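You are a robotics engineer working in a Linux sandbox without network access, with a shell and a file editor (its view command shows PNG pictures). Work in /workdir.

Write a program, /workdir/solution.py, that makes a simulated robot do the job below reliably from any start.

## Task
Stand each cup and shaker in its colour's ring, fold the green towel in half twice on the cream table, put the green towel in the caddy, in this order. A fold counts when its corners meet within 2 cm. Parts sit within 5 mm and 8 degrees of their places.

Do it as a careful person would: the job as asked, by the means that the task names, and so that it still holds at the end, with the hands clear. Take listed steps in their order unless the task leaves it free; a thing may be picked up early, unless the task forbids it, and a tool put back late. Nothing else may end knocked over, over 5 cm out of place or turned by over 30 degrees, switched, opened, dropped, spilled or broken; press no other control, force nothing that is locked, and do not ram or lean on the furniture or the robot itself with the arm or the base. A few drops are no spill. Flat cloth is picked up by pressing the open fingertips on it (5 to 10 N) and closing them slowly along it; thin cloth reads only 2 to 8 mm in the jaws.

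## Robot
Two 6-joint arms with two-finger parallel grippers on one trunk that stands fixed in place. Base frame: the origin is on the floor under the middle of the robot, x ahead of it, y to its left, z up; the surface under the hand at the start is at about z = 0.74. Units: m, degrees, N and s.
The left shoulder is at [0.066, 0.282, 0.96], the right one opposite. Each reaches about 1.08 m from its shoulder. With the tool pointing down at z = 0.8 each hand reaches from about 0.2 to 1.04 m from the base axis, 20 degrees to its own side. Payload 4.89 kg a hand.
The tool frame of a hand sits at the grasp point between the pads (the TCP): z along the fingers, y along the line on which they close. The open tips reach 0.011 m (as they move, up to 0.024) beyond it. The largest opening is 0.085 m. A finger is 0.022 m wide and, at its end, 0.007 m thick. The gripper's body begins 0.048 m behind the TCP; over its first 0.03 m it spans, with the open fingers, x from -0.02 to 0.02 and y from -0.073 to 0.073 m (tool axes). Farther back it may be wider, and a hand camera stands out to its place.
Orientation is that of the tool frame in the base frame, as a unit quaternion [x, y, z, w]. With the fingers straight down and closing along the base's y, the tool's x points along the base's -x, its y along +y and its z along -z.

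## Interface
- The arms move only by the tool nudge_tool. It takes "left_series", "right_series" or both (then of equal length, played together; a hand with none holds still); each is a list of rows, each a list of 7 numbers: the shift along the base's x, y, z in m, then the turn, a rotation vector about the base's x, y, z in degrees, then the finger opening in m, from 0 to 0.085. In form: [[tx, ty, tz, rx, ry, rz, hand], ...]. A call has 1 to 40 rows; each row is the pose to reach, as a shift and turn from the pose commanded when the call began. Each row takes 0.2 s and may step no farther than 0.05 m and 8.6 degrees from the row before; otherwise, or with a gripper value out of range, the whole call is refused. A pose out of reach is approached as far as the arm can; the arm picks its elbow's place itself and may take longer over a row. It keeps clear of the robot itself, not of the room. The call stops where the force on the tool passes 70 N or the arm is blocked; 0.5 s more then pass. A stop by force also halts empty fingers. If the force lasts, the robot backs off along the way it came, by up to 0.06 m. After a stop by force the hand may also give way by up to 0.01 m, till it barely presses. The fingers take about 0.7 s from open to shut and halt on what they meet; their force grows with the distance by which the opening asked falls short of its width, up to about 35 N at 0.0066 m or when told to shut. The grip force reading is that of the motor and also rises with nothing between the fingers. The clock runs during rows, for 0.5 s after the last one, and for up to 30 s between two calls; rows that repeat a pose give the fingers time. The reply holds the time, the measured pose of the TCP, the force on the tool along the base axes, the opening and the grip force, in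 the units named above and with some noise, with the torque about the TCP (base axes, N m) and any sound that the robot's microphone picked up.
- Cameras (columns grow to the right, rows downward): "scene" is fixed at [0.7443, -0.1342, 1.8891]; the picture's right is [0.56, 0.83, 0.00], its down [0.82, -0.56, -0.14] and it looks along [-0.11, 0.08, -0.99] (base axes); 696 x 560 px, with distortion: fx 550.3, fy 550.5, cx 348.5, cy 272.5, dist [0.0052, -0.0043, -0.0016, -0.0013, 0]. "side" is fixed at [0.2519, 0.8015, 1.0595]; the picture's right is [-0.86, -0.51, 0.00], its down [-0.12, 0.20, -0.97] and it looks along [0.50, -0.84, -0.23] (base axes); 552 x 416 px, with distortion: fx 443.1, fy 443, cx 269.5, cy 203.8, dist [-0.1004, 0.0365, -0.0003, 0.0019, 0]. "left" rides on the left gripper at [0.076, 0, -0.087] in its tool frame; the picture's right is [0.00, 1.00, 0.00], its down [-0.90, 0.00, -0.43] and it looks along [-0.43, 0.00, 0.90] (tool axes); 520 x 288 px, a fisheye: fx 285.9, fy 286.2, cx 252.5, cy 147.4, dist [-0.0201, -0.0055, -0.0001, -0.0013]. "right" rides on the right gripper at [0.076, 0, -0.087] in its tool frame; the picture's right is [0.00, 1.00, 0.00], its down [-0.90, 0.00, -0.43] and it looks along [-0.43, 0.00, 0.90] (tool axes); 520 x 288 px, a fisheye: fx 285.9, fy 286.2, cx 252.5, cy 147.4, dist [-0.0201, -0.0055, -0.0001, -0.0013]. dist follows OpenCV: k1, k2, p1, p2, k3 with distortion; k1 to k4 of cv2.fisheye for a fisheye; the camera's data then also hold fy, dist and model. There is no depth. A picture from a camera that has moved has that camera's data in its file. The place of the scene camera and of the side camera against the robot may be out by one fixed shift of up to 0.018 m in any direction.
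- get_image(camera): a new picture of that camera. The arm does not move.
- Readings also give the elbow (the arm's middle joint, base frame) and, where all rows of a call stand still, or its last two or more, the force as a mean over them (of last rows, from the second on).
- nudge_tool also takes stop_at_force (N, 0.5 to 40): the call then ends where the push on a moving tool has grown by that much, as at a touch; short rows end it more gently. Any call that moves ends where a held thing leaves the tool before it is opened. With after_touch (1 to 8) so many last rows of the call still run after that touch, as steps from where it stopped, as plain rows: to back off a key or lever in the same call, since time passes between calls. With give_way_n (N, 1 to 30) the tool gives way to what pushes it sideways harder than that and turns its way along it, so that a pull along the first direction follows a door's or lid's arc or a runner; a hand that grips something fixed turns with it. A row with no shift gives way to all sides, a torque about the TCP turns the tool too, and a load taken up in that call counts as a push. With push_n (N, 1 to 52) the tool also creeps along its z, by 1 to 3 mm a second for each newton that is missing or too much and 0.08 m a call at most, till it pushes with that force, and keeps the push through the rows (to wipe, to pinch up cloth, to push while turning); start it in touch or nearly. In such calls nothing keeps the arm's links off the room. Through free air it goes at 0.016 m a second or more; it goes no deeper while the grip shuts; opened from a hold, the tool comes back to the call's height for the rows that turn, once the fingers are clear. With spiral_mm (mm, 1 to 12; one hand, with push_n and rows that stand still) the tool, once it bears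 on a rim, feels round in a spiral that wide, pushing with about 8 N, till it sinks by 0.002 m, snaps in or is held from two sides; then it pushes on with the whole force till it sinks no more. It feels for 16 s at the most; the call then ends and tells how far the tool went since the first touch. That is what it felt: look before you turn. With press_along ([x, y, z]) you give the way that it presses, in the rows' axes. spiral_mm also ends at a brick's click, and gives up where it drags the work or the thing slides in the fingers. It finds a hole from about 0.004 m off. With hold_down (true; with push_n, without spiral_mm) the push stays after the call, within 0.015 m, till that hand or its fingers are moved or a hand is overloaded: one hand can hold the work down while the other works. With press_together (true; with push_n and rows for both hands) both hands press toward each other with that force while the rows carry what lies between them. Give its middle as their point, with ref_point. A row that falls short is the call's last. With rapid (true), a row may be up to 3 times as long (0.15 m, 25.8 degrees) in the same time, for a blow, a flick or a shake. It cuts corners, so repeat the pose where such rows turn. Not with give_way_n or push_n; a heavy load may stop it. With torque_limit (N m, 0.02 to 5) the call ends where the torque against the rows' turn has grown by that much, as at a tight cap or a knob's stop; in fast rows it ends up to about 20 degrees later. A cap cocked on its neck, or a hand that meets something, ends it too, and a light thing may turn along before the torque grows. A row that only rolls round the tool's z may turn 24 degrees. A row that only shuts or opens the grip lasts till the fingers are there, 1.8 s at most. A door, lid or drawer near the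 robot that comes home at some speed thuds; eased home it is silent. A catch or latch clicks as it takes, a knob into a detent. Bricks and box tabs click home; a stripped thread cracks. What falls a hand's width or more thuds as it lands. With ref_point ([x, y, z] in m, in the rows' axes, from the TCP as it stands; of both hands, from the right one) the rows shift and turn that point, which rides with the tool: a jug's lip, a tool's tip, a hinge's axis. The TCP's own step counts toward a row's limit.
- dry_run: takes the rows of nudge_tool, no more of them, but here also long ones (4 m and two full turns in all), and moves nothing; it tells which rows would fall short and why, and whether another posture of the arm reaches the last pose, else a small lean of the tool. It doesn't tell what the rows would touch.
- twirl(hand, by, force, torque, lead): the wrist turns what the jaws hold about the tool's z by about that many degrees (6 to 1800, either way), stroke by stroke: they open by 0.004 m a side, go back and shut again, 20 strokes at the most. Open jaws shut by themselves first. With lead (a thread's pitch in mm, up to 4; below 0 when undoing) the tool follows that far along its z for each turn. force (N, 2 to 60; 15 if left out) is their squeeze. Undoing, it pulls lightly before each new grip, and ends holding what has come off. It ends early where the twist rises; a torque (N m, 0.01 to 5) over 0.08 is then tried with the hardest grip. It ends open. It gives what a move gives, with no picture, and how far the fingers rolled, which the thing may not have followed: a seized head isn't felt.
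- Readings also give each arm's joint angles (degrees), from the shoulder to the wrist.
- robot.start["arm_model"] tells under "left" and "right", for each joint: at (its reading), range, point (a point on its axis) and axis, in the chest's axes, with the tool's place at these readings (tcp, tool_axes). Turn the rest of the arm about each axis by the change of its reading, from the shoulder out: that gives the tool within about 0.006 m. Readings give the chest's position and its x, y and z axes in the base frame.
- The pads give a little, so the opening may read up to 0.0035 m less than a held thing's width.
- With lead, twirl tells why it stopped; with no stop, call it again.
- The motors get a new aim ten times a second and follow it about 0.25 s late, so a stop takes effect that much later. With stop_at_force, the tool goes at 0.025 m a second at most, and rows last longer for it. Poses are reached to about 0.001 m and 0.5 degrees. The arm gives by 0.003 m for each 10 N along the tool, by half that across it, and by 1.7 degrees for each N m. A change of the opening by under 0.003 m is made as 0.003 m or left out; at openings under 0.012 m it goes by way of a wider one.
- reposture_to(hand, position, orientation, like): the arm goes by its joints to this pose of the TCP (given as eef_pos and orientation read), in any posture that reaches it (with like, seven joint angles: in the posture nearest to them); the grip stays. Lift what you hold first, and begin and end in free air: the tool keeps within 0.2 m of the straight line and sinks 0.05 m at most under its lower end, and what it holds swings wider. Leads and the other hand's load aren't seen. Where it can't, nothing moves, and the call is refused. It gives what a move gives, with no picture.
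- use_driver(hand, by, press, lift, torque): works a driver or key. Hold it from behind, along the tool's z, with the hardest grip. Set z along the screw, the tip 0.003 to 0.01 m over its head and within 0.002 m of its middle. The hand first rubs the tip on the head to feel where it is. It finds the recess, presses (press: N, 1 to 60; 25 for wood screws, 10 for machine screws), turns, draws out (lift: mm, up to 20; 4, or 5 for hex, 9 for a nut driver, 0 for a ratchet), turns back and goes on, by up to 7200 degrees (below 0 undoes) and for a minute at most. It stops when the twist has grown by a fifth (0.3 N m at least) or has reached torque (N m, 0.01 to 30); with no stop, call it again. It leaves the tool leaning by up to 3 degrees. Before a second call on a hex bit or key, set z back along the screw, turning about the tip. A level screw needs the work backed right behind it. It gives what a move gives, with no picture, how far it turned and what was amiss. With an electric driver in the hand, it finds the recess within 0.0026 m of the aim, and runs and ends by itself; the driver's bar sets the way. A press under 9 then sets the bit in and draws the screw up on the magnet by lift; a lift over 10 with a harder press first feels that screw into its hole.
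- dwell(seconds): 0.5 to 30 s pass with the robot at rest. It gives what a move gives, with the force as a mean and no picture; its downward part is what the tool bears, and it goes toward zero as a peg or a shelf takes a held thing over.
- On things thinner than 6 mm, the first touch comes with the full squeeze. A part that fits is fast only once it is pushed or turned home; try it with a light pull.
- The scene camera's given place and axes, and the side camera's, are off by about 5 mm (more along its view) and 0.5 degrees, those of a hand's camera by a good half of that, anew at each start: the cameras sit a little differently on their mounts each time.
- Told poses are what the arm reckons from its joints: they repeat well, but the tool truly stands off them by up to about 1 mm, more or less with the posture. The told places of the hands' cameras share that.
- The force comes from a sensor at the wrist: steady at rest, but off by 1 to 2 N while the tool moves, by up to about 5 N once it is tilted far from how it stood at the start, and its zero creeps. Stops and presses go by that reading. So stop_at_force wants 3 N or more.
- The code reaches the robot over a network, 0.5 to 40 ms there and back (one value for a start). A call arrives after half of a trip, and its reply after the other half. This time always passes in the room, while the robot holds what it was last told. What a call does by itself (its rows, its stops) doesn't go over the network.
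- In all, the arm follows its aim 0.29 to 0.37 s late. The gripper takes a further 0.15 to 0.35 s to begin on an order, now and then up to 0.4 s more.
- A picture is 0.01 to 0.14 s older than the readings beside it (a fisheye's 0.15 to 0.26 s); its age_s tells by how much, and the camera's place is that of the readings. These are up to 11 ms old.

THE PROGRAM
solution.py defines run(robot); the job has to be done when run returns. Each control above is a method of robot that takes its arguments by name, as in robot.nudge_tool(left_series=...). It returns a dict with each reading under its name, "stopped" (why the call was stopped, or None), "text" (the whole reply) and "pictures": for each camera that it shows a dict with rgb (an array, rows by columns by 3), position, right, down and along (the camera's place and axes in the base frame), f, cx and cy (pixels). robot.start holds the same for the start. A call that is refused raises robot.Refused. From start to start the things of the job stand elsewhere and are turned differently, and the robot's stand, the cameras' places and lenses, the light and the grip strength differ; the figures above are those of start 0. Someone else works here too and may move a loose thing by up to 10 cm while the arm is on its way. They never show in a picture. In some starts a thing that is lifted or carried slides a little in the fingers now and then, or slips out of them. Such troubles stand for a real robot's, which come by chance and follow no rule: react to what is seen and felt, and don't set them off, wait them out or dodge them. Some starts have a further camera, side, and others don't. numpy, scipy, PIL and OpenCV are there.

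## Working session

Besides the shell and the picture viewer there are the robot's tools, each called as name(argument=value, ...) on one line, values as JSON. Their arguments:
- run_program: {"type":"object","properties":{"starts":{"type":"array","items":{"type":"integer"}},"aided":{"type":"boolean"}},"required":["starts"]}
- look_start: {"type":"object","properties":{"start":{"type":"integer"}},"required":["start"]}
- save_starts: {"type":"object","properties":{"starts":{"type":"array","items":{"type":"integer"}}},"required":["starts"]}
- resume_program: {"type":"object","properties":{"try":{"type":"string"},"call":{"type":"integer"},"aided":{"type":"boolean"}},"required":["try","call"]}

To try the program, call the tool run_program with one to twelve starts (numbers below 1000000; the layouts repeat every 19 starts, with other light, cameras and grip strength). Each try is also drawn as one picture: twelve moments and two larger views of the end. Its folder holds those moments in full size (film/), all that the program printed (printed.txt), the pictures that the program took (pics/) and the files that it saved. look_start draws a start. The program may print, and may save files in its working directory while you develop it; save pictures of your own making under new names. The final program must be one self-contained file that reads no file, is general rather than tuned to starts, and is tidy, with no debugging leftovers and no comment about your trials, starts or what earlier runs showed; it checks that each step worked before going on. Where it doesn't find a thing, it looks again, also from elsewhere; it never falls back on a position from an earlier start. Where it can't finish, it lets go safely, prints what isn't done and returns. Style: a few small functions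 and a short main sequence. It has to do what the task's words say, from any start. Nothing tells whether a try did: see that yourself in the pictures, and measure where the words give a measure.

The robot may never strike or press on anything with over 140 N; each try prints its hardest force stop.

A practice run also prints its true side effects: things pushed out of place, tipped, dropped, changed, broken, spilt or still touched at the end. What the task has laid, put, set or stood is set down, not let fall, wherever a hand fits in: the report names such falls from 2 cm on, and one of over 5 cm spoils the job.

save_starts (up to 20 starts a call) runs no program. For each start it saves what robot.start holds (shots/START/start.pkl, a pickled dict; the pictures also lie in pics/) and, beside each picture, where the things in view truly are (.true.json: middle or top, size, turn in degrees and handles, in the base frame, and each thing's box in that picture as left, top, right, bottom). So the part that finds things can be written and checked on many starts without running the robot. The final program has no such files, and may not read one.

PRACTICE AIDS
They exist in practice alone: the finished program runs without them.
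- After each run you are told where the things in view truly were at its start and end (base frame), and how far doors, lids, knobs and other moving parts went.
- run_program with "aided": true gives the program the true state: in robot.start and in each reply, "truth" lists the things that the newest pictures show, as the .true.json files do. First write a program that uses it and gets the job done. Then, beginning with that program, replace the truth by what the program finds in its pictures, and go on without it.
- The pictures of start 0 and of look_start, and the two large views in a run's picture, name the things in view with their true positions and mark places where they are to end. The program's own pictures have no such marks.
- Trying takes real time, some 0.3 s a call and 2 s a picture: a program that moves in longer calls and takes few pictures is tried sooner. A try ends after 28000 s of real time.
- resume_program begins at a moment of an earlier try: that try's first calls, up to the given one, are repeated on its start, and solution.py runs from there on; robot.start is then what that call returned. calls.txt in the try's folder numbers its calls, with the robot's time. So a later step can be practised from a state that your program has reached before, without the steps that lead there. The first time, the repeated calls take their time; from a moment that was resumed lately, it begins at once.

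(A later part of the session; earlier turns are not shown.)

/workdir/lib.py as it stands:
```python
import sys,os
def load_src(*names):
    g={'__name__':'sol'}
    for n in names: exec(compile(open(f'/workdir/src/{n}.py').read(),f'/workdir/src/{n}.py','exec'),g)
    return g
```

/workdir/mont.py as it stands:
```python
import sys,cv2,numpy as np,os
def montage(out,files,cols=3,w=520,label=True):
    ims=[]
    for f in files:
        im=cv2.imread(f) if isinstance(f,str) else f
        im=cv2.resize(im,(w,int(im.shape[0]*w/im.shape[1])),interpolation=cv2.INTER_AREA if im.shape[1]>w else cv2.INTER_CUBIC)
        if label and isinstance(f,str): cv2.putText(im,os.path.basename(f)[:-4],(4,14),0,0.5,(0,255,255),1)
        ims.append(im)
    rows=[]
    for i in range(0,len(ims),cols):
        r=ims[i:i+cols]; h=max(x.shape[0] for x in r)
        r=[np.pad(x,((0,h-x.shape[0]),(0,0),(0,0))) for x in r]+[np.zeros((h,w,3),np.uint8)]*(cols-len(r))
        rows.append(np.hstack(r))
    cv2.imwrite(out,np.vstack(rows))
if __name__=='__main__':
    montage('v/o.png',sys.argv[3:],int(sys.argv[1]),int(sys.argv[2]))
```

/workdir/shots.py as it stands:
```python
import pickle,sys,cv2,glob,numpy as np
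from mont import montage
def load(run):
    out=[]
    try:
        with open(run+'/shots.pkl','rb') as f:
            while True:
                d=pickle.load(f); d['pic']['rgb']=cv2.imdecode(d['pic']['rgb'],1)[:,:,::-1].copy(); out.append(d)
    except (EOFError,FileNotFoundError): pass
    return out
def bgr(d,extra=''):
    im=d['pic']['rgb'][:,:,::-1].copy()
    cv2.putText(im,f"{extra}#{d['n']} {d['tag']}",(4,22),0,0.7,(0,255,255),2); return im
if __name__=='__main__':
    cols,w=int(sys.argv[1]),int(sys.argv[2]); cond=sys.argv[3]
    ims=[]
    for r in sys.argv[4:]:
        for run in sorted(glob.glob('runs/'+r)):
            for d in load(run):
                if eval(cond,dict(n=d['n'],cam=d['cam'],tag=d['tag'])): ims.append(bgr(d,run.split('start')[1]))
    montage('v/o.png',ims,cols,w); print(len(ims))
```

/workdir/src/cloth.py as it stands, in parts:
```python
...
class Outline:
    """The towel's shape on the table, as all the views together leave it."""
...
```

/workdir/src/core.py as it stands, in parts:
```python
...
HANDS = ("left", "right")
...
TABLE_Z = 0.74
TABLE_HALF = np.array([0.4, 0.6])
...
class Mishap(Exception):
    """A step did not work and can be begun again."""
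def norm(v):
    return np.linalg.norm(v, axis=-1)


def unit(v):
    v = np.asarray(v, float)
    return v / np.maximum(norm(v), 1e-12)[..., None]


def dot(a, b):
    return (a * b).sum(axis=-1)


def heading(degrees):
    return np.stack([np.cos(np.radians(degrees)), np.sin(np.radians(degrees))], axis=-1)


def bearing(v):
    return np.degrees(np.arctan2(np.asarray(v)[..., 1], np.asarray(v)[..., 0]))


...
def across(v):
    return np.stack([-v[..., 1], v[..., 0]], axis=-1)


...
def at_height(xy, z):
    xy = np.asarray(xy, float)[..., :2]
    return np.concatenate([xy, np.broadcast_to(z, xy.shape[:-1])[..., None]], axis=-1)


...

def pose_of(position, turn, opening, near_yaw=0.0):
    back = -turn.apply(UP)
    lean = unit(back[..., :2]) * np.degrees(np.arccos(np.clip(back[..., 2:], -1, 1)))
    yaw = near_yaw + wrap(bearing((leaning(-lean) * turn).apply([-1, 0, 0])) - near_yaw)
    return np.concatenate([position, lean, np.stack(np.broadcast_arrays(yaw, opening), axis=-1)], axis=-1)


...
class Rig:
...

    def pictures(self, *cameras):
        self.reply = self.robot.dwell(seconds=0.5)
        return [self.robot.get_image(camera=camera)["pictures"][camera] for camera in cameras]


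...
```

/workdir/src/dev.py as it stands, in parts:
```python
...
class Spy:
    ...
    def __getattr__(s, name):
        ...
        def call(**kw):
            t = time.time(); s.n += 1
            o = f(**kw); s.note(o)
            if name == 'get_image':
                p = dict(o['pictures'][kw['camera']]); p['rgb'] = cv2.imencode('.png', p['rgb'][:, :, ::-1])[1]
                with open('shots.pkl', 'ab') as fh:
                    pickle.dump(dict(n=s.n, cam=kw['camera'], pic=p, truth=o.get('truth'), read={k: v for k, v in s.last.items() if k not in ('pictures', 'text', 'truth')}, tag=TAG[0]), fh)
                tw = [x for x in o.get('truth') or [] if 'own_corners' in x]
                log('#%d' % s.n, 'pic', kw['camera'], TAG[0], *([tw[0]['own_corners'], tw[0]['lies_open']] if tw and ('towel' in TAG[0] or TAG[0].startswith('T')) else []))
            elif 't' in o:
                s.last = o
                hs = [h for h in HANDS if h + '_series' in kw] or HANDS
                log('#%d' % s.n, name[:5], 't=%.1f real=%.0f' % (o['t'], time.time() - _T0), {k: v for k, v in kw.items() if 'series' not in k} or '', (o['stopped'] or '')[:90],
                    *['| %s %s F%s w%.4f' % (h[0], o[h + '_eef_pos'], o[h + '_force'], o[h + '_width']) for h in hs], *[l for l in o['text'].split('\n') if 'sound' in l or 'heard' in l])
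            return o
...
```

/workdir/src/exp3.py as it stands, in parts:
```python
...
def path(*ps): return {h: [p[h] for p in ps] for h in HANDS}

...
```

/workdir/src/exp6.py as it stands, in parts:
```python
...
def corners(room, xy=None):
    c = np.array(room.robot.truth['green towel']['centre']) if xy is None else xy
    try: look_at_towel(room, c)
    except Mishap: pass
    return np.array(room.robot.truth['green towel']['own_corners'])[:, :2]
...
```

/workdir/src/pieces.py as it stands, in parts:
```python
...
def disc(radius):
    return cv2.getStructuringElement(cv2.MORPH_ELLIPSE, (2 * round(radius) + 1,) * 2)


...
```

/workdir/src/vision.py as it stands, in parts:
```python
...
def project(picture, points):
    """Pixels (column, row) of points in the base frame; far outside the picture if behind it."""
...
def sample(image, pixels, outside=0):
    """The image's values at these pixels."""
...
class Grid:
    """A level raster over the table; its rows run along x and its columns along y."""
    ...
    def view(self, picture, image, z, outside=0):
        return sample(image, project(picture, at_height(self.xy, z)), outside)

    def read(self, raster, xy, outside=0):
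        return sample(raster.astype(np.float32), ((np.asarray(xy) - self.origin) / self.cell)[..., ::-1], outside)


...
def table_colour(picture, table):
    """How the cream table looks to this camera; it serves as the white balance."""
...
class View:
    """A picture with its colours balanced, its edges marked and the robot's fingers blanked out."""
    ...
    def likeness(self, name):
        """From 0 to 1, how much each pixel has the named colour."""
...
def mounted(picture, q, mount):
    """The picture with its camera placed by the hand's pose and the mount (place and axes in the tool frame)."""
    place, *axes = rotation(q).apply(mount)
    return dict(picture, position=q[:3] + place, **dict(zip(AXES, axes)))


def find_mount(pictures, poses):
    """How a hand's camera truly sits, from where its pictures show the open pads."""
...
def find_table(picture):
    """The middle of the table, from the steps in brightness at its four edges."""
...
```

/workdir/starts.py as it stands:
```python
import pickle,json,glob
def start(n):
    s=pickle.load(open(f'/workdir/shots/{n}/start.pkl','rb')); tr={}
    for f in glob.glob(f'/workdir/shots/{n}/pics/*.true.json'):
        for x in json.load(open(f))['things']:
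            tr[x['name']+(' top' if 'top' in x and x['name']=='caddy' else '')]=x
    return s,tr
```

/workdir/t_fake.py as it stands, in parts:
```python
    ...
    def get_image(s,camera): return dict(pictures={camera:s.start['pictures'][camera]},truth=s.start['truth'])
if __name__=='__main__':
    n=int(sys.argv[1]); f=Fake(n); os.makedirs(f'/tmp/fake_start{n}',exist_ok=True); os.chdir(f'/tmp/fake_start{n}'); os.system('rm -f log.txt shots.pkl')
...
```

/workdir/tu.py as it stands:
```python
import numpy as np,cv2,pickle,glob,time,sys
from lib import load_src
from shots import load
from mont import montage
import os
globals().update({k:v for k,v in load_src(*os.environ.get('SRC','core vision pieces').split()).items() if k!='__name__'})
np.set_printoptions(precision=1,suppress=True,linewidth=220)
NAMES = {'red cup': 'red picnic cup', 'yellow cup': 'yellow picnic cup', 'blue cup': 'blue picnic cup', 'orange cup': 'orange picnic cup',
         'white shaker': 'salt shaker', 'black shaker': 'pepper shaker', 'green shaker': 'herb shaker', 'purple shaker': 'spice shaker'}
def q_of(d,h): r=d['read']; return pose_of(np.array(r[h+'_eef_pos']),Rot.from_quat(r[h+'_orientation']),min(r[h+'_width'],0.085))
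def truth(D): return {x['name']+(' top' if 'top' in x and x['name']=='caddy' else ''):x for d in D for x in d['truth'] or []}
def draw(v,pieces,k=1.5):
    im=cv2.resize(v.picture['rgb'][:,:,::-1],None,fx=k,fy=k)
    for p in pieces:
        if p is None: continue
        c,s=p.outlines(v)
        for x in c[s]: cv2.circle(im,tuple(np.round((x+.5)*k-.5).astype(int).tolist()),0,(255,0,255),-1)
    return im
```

View /workdir/v/o.png

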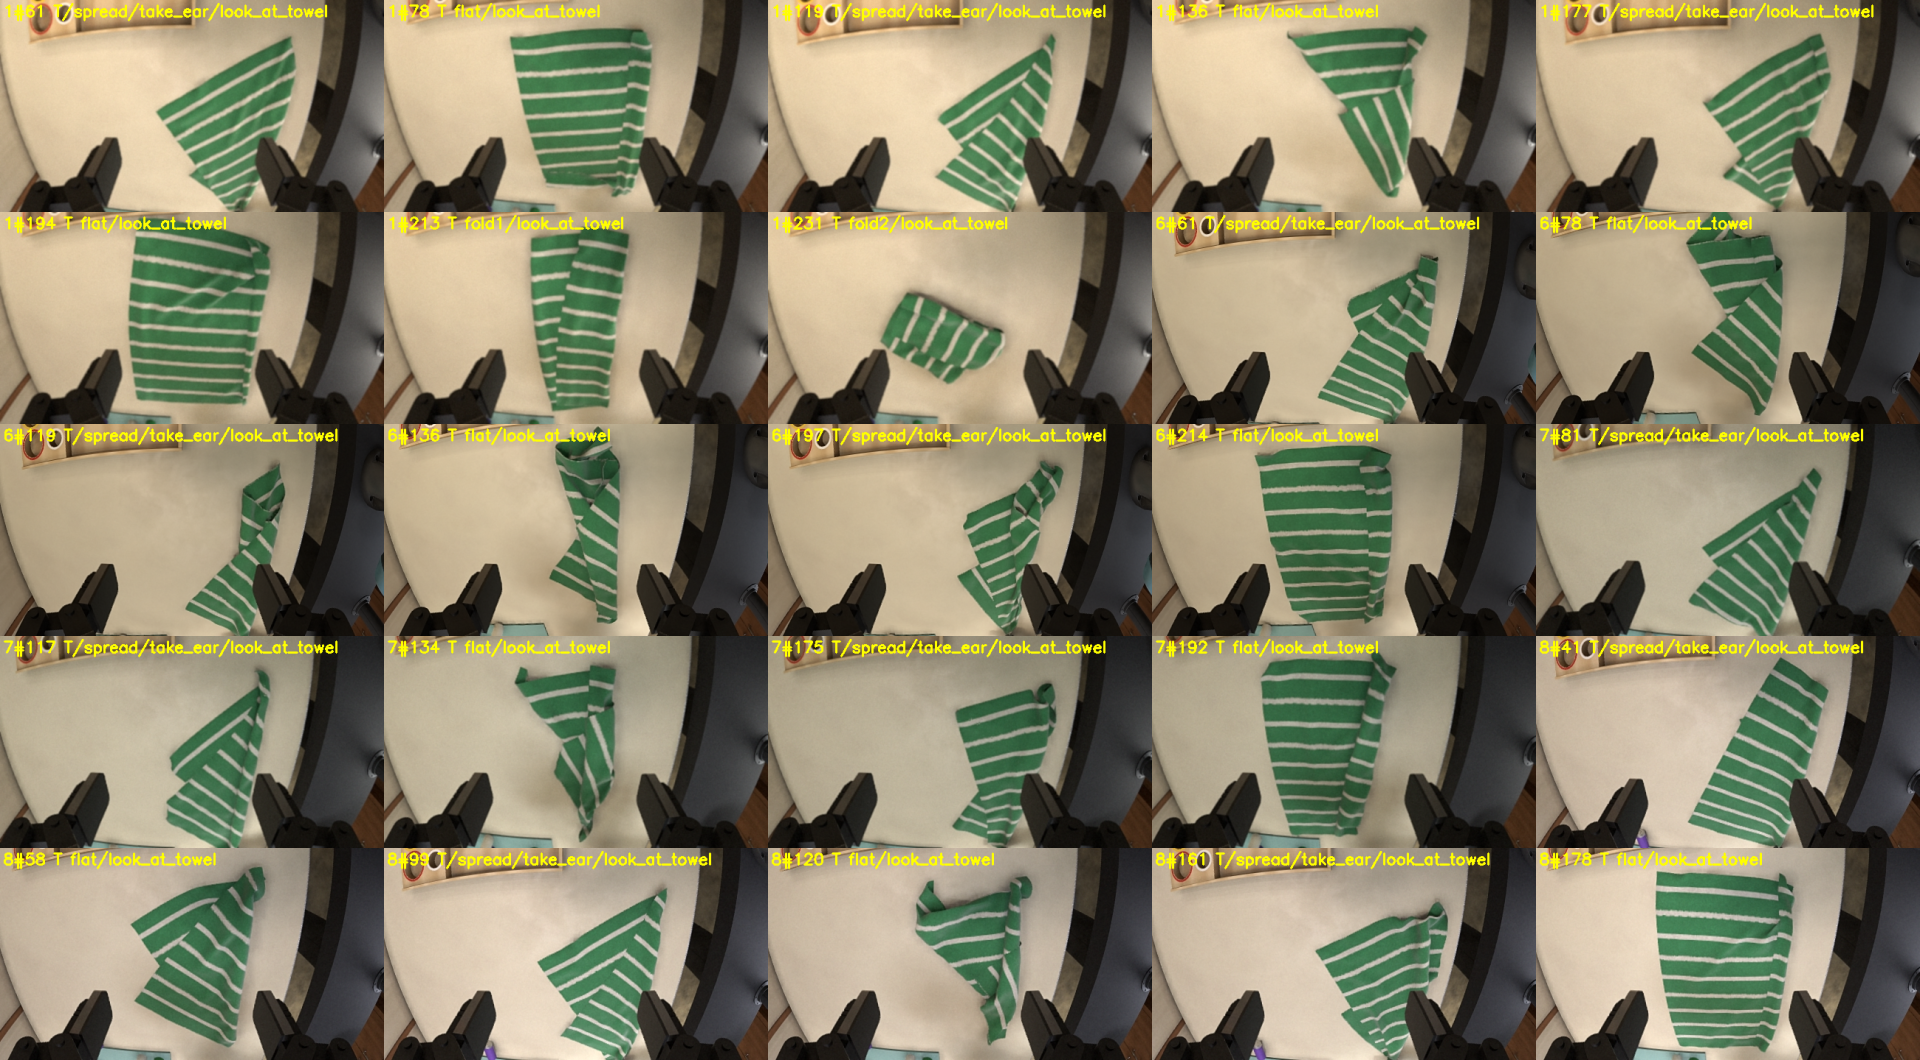

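```bash
cd /workdir; cat > tw.py <<'E'
import os; os.environ.setdefault('SRC','core vision pieces move room cloth')
from tu import *
from starts import start
def looks(run):
    """yield (n, tag, views, truth, table) for each look of the hand cameras"""
    import re
    D=load(run); n=int(run.split('start')[1]); 
    if os.path.exists(run+'/room.pkl'): T,W,M=pickle.load(open(run+'/room.pkl','rb'))
    else:
        s,t=start(n); P=s['pictures']; T=find_table(P['scene']); W={c:table_colour(P[c],T) for c in ('scene',*HANDS)}
        M={h:find_mount([P[h]],[pose_of(np.array(s[h+'_eef_pos']),Rot.from_quat(s[h+'_orientation']),0.085)]) for h in HANDS}
        pickle.dump((T,W,M),open(run+'/room.pkl','wb'))
    groups=[]
    for d in D:
        if groups and groups[-1][-1]['n']==d['n']-1: groups[-1].append(d)
        else: groups.append([d])
    for g in groups:
        def views(g=g): return [View(mounted(d['pic'],q_of(d,d['cam']),M[d['cam']]) if d['cam'] in HANDS else d['pic'],W[d['cam']],[q_of(d,h) for h in HANDS]) for d in g]
        yield g[-1]['n'],g[0]['tag'],[d['cam'] for d in g],views,truth(g),T
def ortho(V,c,half=(0.25,0.3),cell=0.001):
    G=Grid(c,half,cell); best=np.full(G.xy.shape[:2],9.); im=np.zeros(G.xy.shape[:2]+(3,),np.uint8)
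    for v in V:
        d=norm(G.xy-v.picture['position'][:2])+5*(G.view(v.picture,v.clear,0.742)<0.99)
        im[d<best]=G.view(v.picture,v.picture['rgb'],0.742)[d<best][:,::-1]; best=np.minimum(d,best)
    return G,im
def px(G,xy): return tuple(np.round((np.asarray(xy)[:2]-G.origin)/G.cell)[::-1].astype(int).tolist())
def show(im,text):
    im=im[::-1,::-1].copy(); cv2.putText(im,text,(4,20),0,0.65,(255,0,0),2); return im
if __name__=='__main__':
    ims=[]
    for r in sys.argv[4:]:
      for run in sorted(glob.glob('runs/'+r)):
        for n,tag,cams,views,tr,T in looks(run):
            if eval(sys.argv[3],dict(n=n,tag=tag,cams=cams,s=int(run.split('start')[1]))):
                t=tr.get('green towel'); V=views()
                try: c=Outline(V,T).centre
                except Mishap: continue
                G,im=ortho(V,c,float(os.environ.get('HALF',0.27)))
                for k,p in enumerate(t['own_corners'] if t else []): cv2.circle(im,px(G,p),4,[(0,0,255),(0,255,255),(255,0,0),(255,0,255)][k],2)
                ims.append(show(im,f"{run.split('start')[1]}#{n} {tag.split('/')[-2] if '/' in tag else tag}"))
    montage('v/o.png',ims,int(sys.argv[1]),int(sys.argv[2])); print(len(ims))
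E
python3 tw.py 3 540 "(s,n) in ((1,194),(1,213),(1,231),(6,214),(8,178),(7,192))" '012*'
```

```text
6
```

View /workdir/v/o.png

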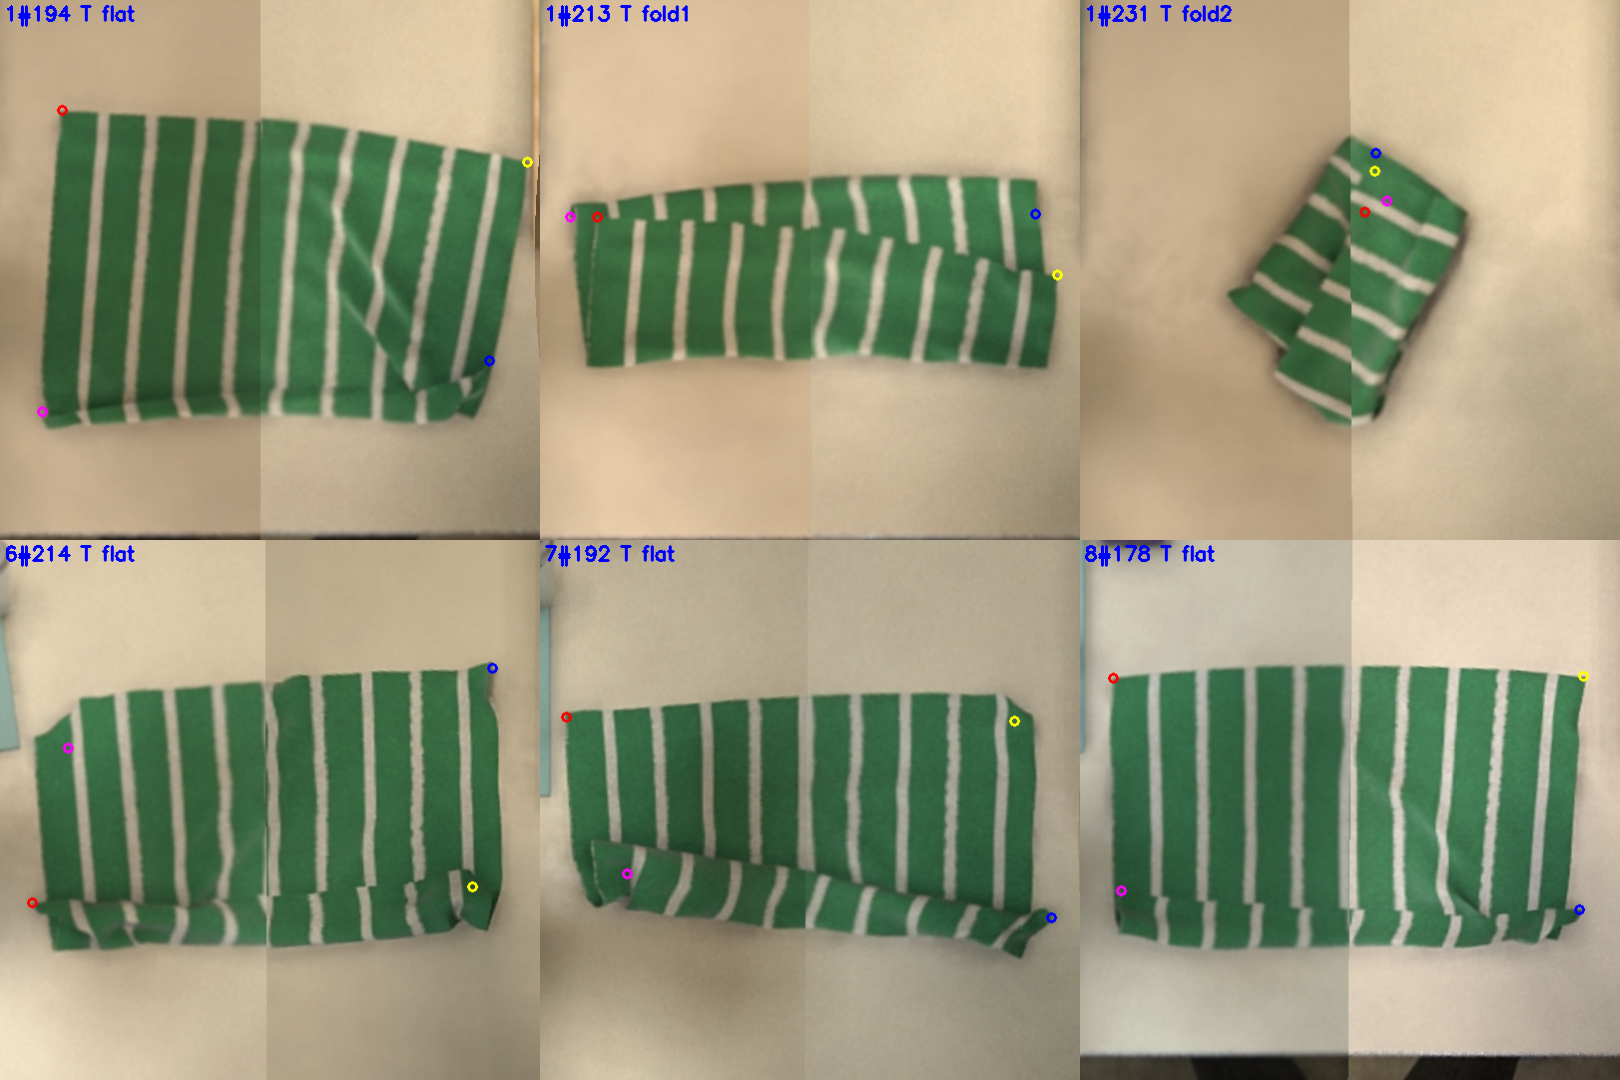

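```bash
cd /workdir; grep -v dwell runs/012_start13/log.txt | sed -n 16,26p | cut -c1-230; grep -B3 -A1 "^#209" runs/012_start2/log.txt | cut -c1-260; grep -h -E "nudge.*(fell|short|block|reach)" runs/012*/log.txt | cut -c1-150 | head -5; HALF=0.3 python3 tw.py 7 270 "tag.endswith('take_tail/look_at_towel') and s in (1,2,7,12)" '012*'
```

```text
#12 nudge t=23.4 real=61   | r [0.8151, -0.1913, 0.7675] F[-0.8, 0.0, 7.9] w0.0067
#13 nudge t=24.3 real=68   | r [0.8148, -0.1915, 0.7771] F[0.0, 0.1, -0.3] w0.0063
=> pinch_a_tip right
== T/spread/take_tail  right 
#14 nudge t=26.6 real=78   | l [0.4202, 0.4898, 1.0002] F[0.0, -0.2, -0.3] w0.0853
#15 nudge t=28.3 real=93   | r [0.8143, -0.1918, 0.9999] F[0.7, 0.2, -0.3] w0.0063
#16 nudge t=30.8 real=109   | r [0.5179, -0.01, 1.2002] F[0.4, 0.4, -0.5] w0.0061
#17 nudge t=32.5 real=120   | r [0.518, 0.1401, 1.3495] F[-0.2, 0.3, -0.3] w0.0061
#18 nudge t=33.8 real=129   | r [0.5179, 0.06, 1.2704] F[-0.1, 0.3, 0.2] w0.0061
#19 nudge t=36.6 real=147   | r [0.5178, -0.2603, 0.9798] F[0.2, 0.4, 0.0] w0.0061
#20 nudge t=38.3 real=157   | r [0.5181, -0.4203, 0.8597] F[0.3, 0.3, -0.1] w0.0061
#207 nudge t=370.0 real=1419   | l [0.3477, 0.1453, 0.8295] F[2.9, -47.7, 2.4] w0.0024 | r [0.3854, -0.2942, 0.8574] F[-1.9, 47.4, -3.3] w0.0032
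== T/spread/release  (left, right) 
#208 nudge t=370.9 real=1423   | l [0.3475, 0.1444, 0.8033] F[2.9, -48.2, 5.1] w0.0024 | r [0.3851, -0.294, 0.8566] F[-1.9, 48.0, -6.2] w0.0032
#209 nudge t=371.7 real=1426  stopped in row 1 (left hand): the force on the tool passed its limit at 70 N (the readings | l [0.3451, 0.14, 0.7977] F[-0.6, -0.1, 0.6] w0.0204 | r [0.3851, -0.2981, 0.8568] F[0.8, 0.5, -1.2] w0.0200
#210 nudge t=373.1 real=1431   | l [0.3454, 0.14, 0.918] F[-0.6, -0.2, -0.6] w0.0204 | r [0.3846, -0.2983, 0.9765] F[0.9, 0.1, -2.0] w0.0200
#14 nudge t=24.0 real=52  stopped in row 8 (right hand): the arm was blocked (forearm on something outside); the com | r [0.4239, -0.4645, 0.9995] F[0
#108 nudge t=191.8 real=720  stopped in row 11 (right hand): the arm was blocked; the commanded pose is now the measure | r [0.4366, -0.4736, 1.0036] 
#34 nudge t=60.8 real=235  stopped in row 9 (right hand): the arm was blocked (forearm on something outside); the com | r [0.418, -0.4671, 0.9964] F[1
19
```

View /workdir/v/o.png

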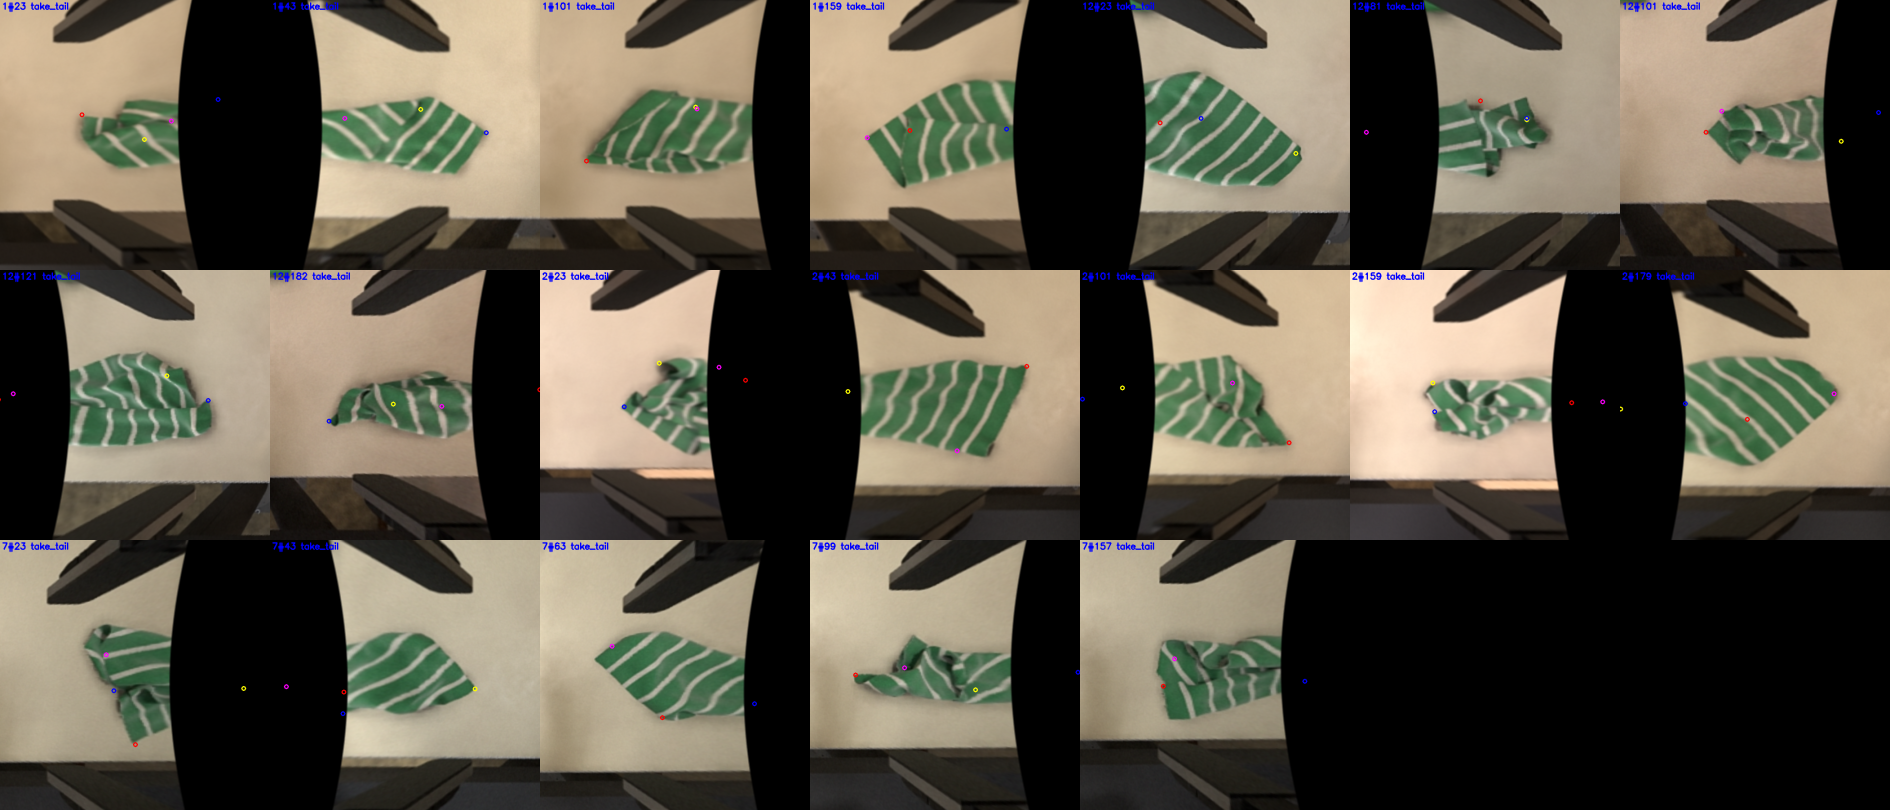

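```bash
cd /workdir; HALF=0.17 python3 tw.py 8 240 "tag.endswith('find_towel/look_at_towel') and n<9" '012*'; cp v/o.png v/a.png;  HALF=0.3 python3 tw.py 8 240 "tag.endswith('take_ear/look_at_towel')" '012*'; python3 -c "
import cv2,numpy as np
cv2.imwrite('v/o.png',np.vstack([cv2.imread('v/a.png'),cv2.imread('v/o.png')]))"
```

```text
8
21
```

View /workdir/v/o.png

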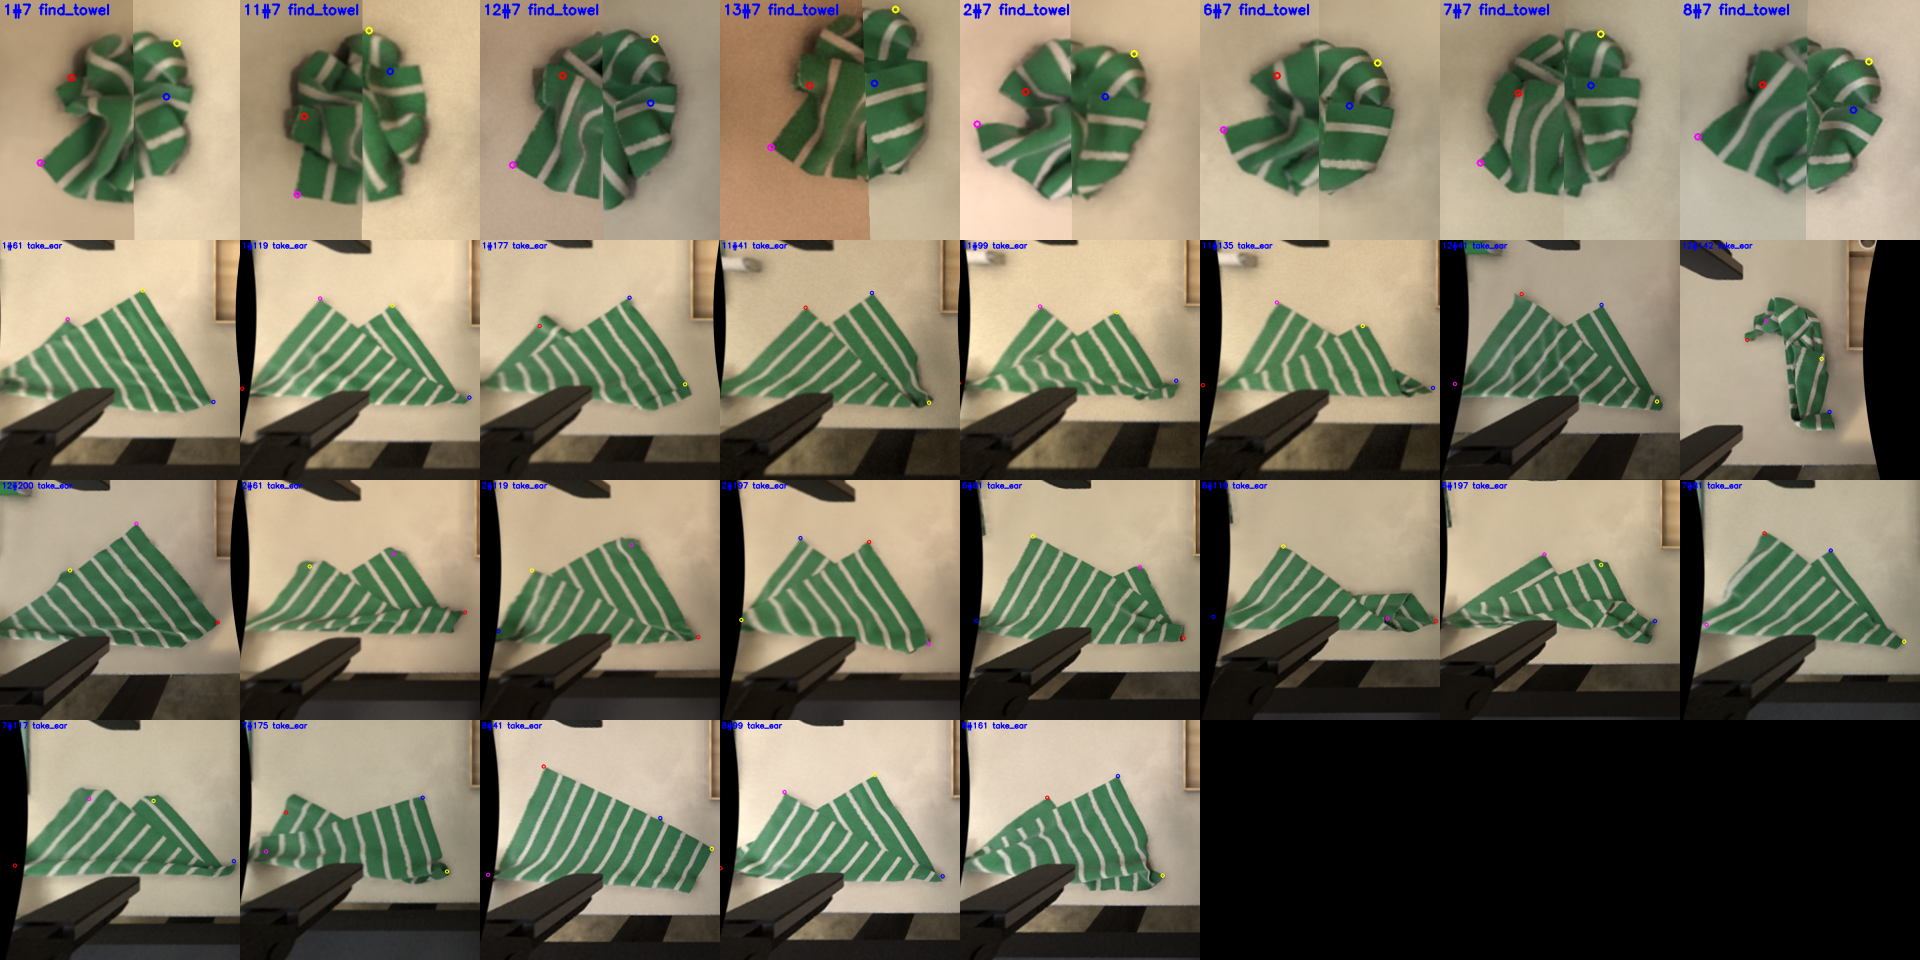

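```bash
cd /workdir; cat > src/cloth.py <<'E'


# ---------------------------------------------------------------- seeing the towel

LONG, SHORT, CLOTH = 0.48, 0.32, 0.0013
DIAGONAL = np.hypot(LONG, SHORT)


class Outline:
    """The towel's shape on the table, as all the views together leave it."""

    def __init__(self, views, table):
        self.grid = grid = Grid(table, TABLE_HALF + 0.02, 0.002)
        clear, like = (np.array([grid.view(v.picture, image(v), TABLE_Z + 0.002) for v in views])
                       for image in (lambda v: v.clear, lambda v: v.likeness("towel")))
        self.any_green = np.where(clear > 0.99, like, 0).max(axis=0)
        self.green = np.minimum(np.where(clear > 0.99, like, 1).min(axis=0), self.any_green)
        patches = cv2.morphologyEx((self.green > 0.5).astype(np.uint8), cv2.MORPH_CLOSE, disc(6))
        contours = cv2.findContours(patches, cv2.RETR_EXTERNAL, cv2.CHAIN_APPROX_NONE)[0]
        if not contours or max(map(cv2.contourArea, contours)) * grid.cell ** 2 < 0.002:
            raise Mishap("the towel is not in view")
        contour = max(contours, key=cv2.contourArea)
        self.mask = cv2.drawContours(np.zeros_like(patches), [contour], -1, 1, -1)
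        self.rim = grid.xy[contour[:, 0, 1], contour[:, 0, 0]]
        self.points = grid.xy[self.mask > 0]
        self.area = len(self.points) * grid.cell ** 2
        self.centre = self.points.mean(axis=0)

    def inward(self, tip):
        return unit(self.points[norm(self.points - tip) < 0.045].mean(axis=0) - tip)

    def grip_at(self, tip):
        """Where, and with which yaw, to pinch that tip of the outline."""
        return tip + 0.024 * self.inward(tip), bearing(self.inward(tip))

    def squareness(self, tip):
        """Up to 1, how much that tip looks like a corner of the towel that lies flat and free."""
        around = Grid((0, 0), 0.04, 0.002).xy.reshape(-1, 2)
        around = around[norm(around) < 0.04]
        inside = unit(around) @ self.inward(tip) > np.sqrt(0.5)
        spots = tip + around - 0.003 * self.inward(tip)
        return (self.grid.read(self.green, spots[inside]).sum() - self.grid.read(self.any_green, spots[~inside]).sum()) / inside.sum()

    def tips(self):
        """The points that stick out, those most like a free corner first."""
        tips = np.unique(self.rim[np.argmax(heading(np.arange(0, 360, 10)) @ self.rim.T, axis=1)], axis=0)
        return sorted(tips, key=lambda tip: -self.squareness(tip) - 2 * norm(tip - self.centre))

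    def long_edge(self):
        """The long edge that lies most freely on top, which the stripes meet squarely: its score and both its ends."""
        gx, gy = np.gradient(cv2.GaussianBlur(self.green, (0, 0), 1.0)) * cv2.erode(self.mask, disc(3))
        field = np.dstack([gx * gx - gy * gy, 2 * gx * gy, gx * gx + gy * gy])
        tips = np.array(self.tips())
        a, b = (tips[i] for i in np.nonzero(abs(norm(tips[:, None] - tips) - LONG + 0.02) < 0.045))
        if not len(a):
            return 0.0, None, None
        lines = a[:, None] + np.linspace(0.05, 0.95, 216)[:, None] * (b - a)[:, None]

        def crossing(offsets):
            band = lines[:, :, None] + offsets[:, None] * across(unit(b - a))[:, None, None]
            sums = self.grid.read(field, band).reshape(len(a), 9, -1, 3).mean(axis=2)
            return dot(sums[..., :2], heading(2 * bearing(b - a))[:, None]) / (sums[..., 2] + 0.002)

        scores = (crossing(np.linspace(0.004, 0.03, 8)) - np.maximum(crossing(np.linspace(-0.03, -0.012, 6)), 0)).mean(axis=1)
        scores += 0.15 * np.array([self.squareness(p) + self.squareness(q) for p, q in zip(a, b)])
        best = np.argmax(scores)
        return scores[best], a[best], b[best]
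E
cat > t_edge.py <<'E'
from tw import *
ims=[]
for run in sorted(glob.glob('runs/'+sys.argv[1])):
    for n,tag,cams,views,tr,T in looks(run):
        if eval(sys.argv[2],dict(n=n,tag=tag,cams=cams,s=int(run.split('start')[1]))):
            V=views(); O=Outline(V,T); G,im=ortho(V,O.centre,0.3); t0=time.time(); tips=O.tips(); sc,a,b=O.long_edge()
            cv2.circle(im,px(G,tips[0]),12,(0,0,255),3)
            if a is not None: cv2.arrowedLine(im,px(G,a),px(G,b),(255,0,255),3,tipLength=0.05)
            im=show(im,''); cv2.putText(im,f"{run.split('start')[1]}#{n} e{sc:.2f} c{O.squareness(tips[0]):.2f} a{O.area/0.1536:.2f}",(4,40),0,1.1,(255,0,0),3); ims.append(im)
montage('v/o.png',ims,9,213); print(time.time()-t0)
E
python3 t_edge.py '012*' "tag.endswith('take_ear/look_at_towel') or tag.startswith('T flat') or (tag.endswith('find_towel/look_at_towel') and n<9)"
```

```text
0.3756561279296875
```

View /workdir/v/o.png

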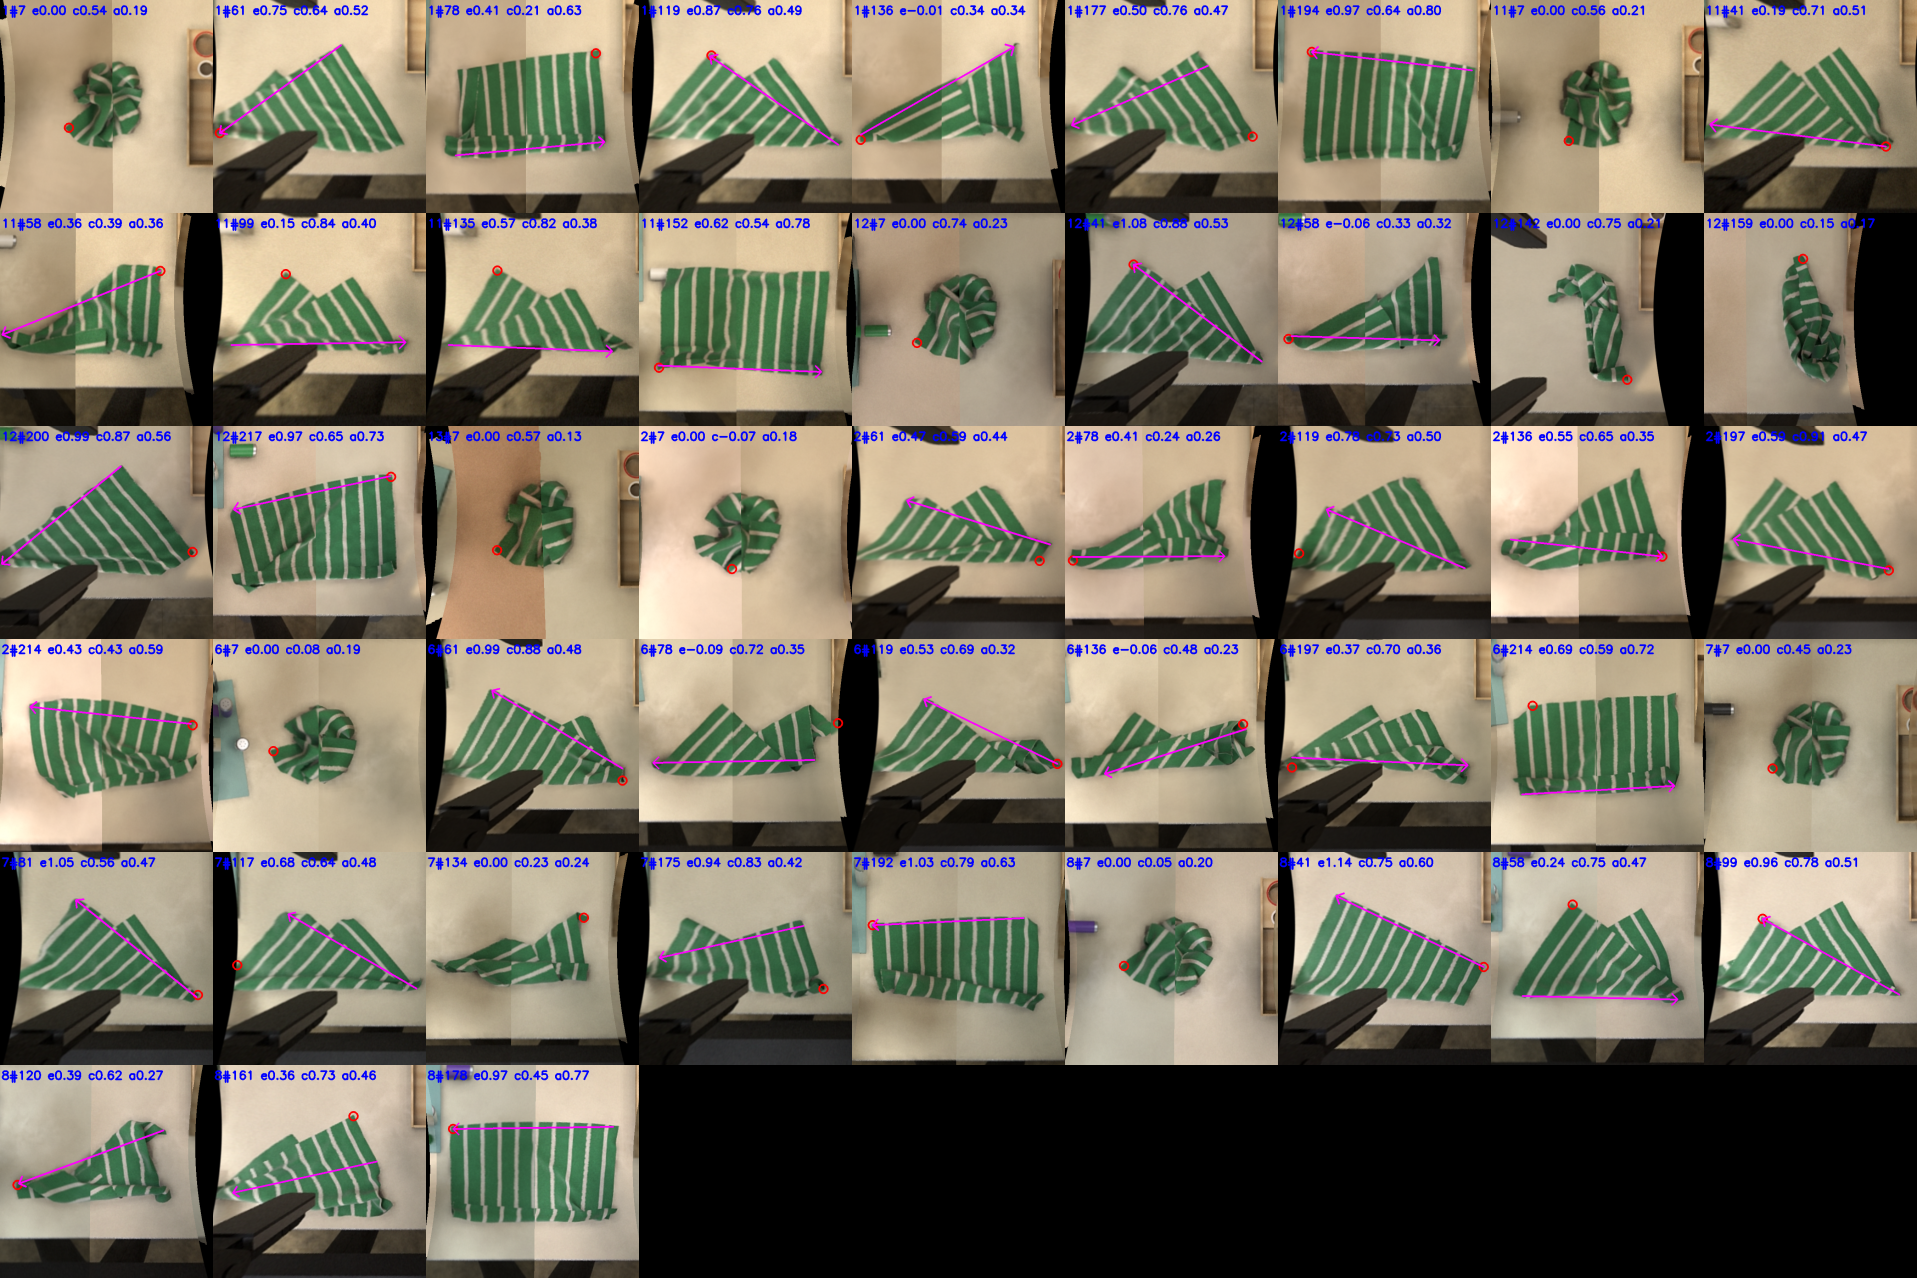

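```bash
cd /workdir; cat > t_m.py <<'E'
from tw import *
ims=[]
for s,k in ((13,7),(2,7),(8,178)):
    for n,tag,cams,views,tr,T in looks(f'runs/012_start{s}'):
        if n==k:
            V=views(); O=Outline(V,T); G=Grid(O.centre,0.2 if k<9 else 0.27,0.001)
            for v in V:
                ims+= [G.view(v.picture,v.picture['rgb'],0.742)[::-1,::-1,::-1].copy(), cv2.cvtColor((255*G.view(v.picture,v.likeness('towel'),0.742)).astype(np.uint8)[::-1,::-1],cv2.COLOR_GRAY2BGR)]
                c=sample(v.colour,project(v.picture,at_height(O.points,0.742))); c=c[norm(c[:,:2])>0.3]; print(s,np.percentile(bearing(c),[5,50,95]),np.percentile(norm(c[:,:2])*100,[5,50,95]))
            ims.append(cv2.cvtColor((255*O.grid.read(O.mask,G.xy)).astype(np.uint8)[::-1,::-1],cv2.COLOR_GRAY2BGR))
montage('v/o.png',ims,5,260); print(pickle.load(open('runs/012_start13/room.pkl','rb'))[1])
E
python3 t_m.py
```

```text
13 [-127.7 -123.1  -75.4] [32.  59.6 68.8]
13 [-149.  -146.5 -135.7] [34.9 64.5 79.3]
2 [-149.5 -146.  -135.6] [34.  58.4 75.1]
2 [-147.9 -145.3 -131.5] [34. 65. 78.]
8 [-149.3 -146.5 -139.5] [37.7 68.7 77.5]
8 [-150.3 -146.6 -139.1] [38.  64.7 76.2]
{'scene': array([ 0.1, -0.2,  4.9], dtype=float32), 'left': array([ 0. , -0.2,  4.7], dtype=float32), 'right': array([ 0.1, -0.2,  5.1], dtype=float32)}
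```

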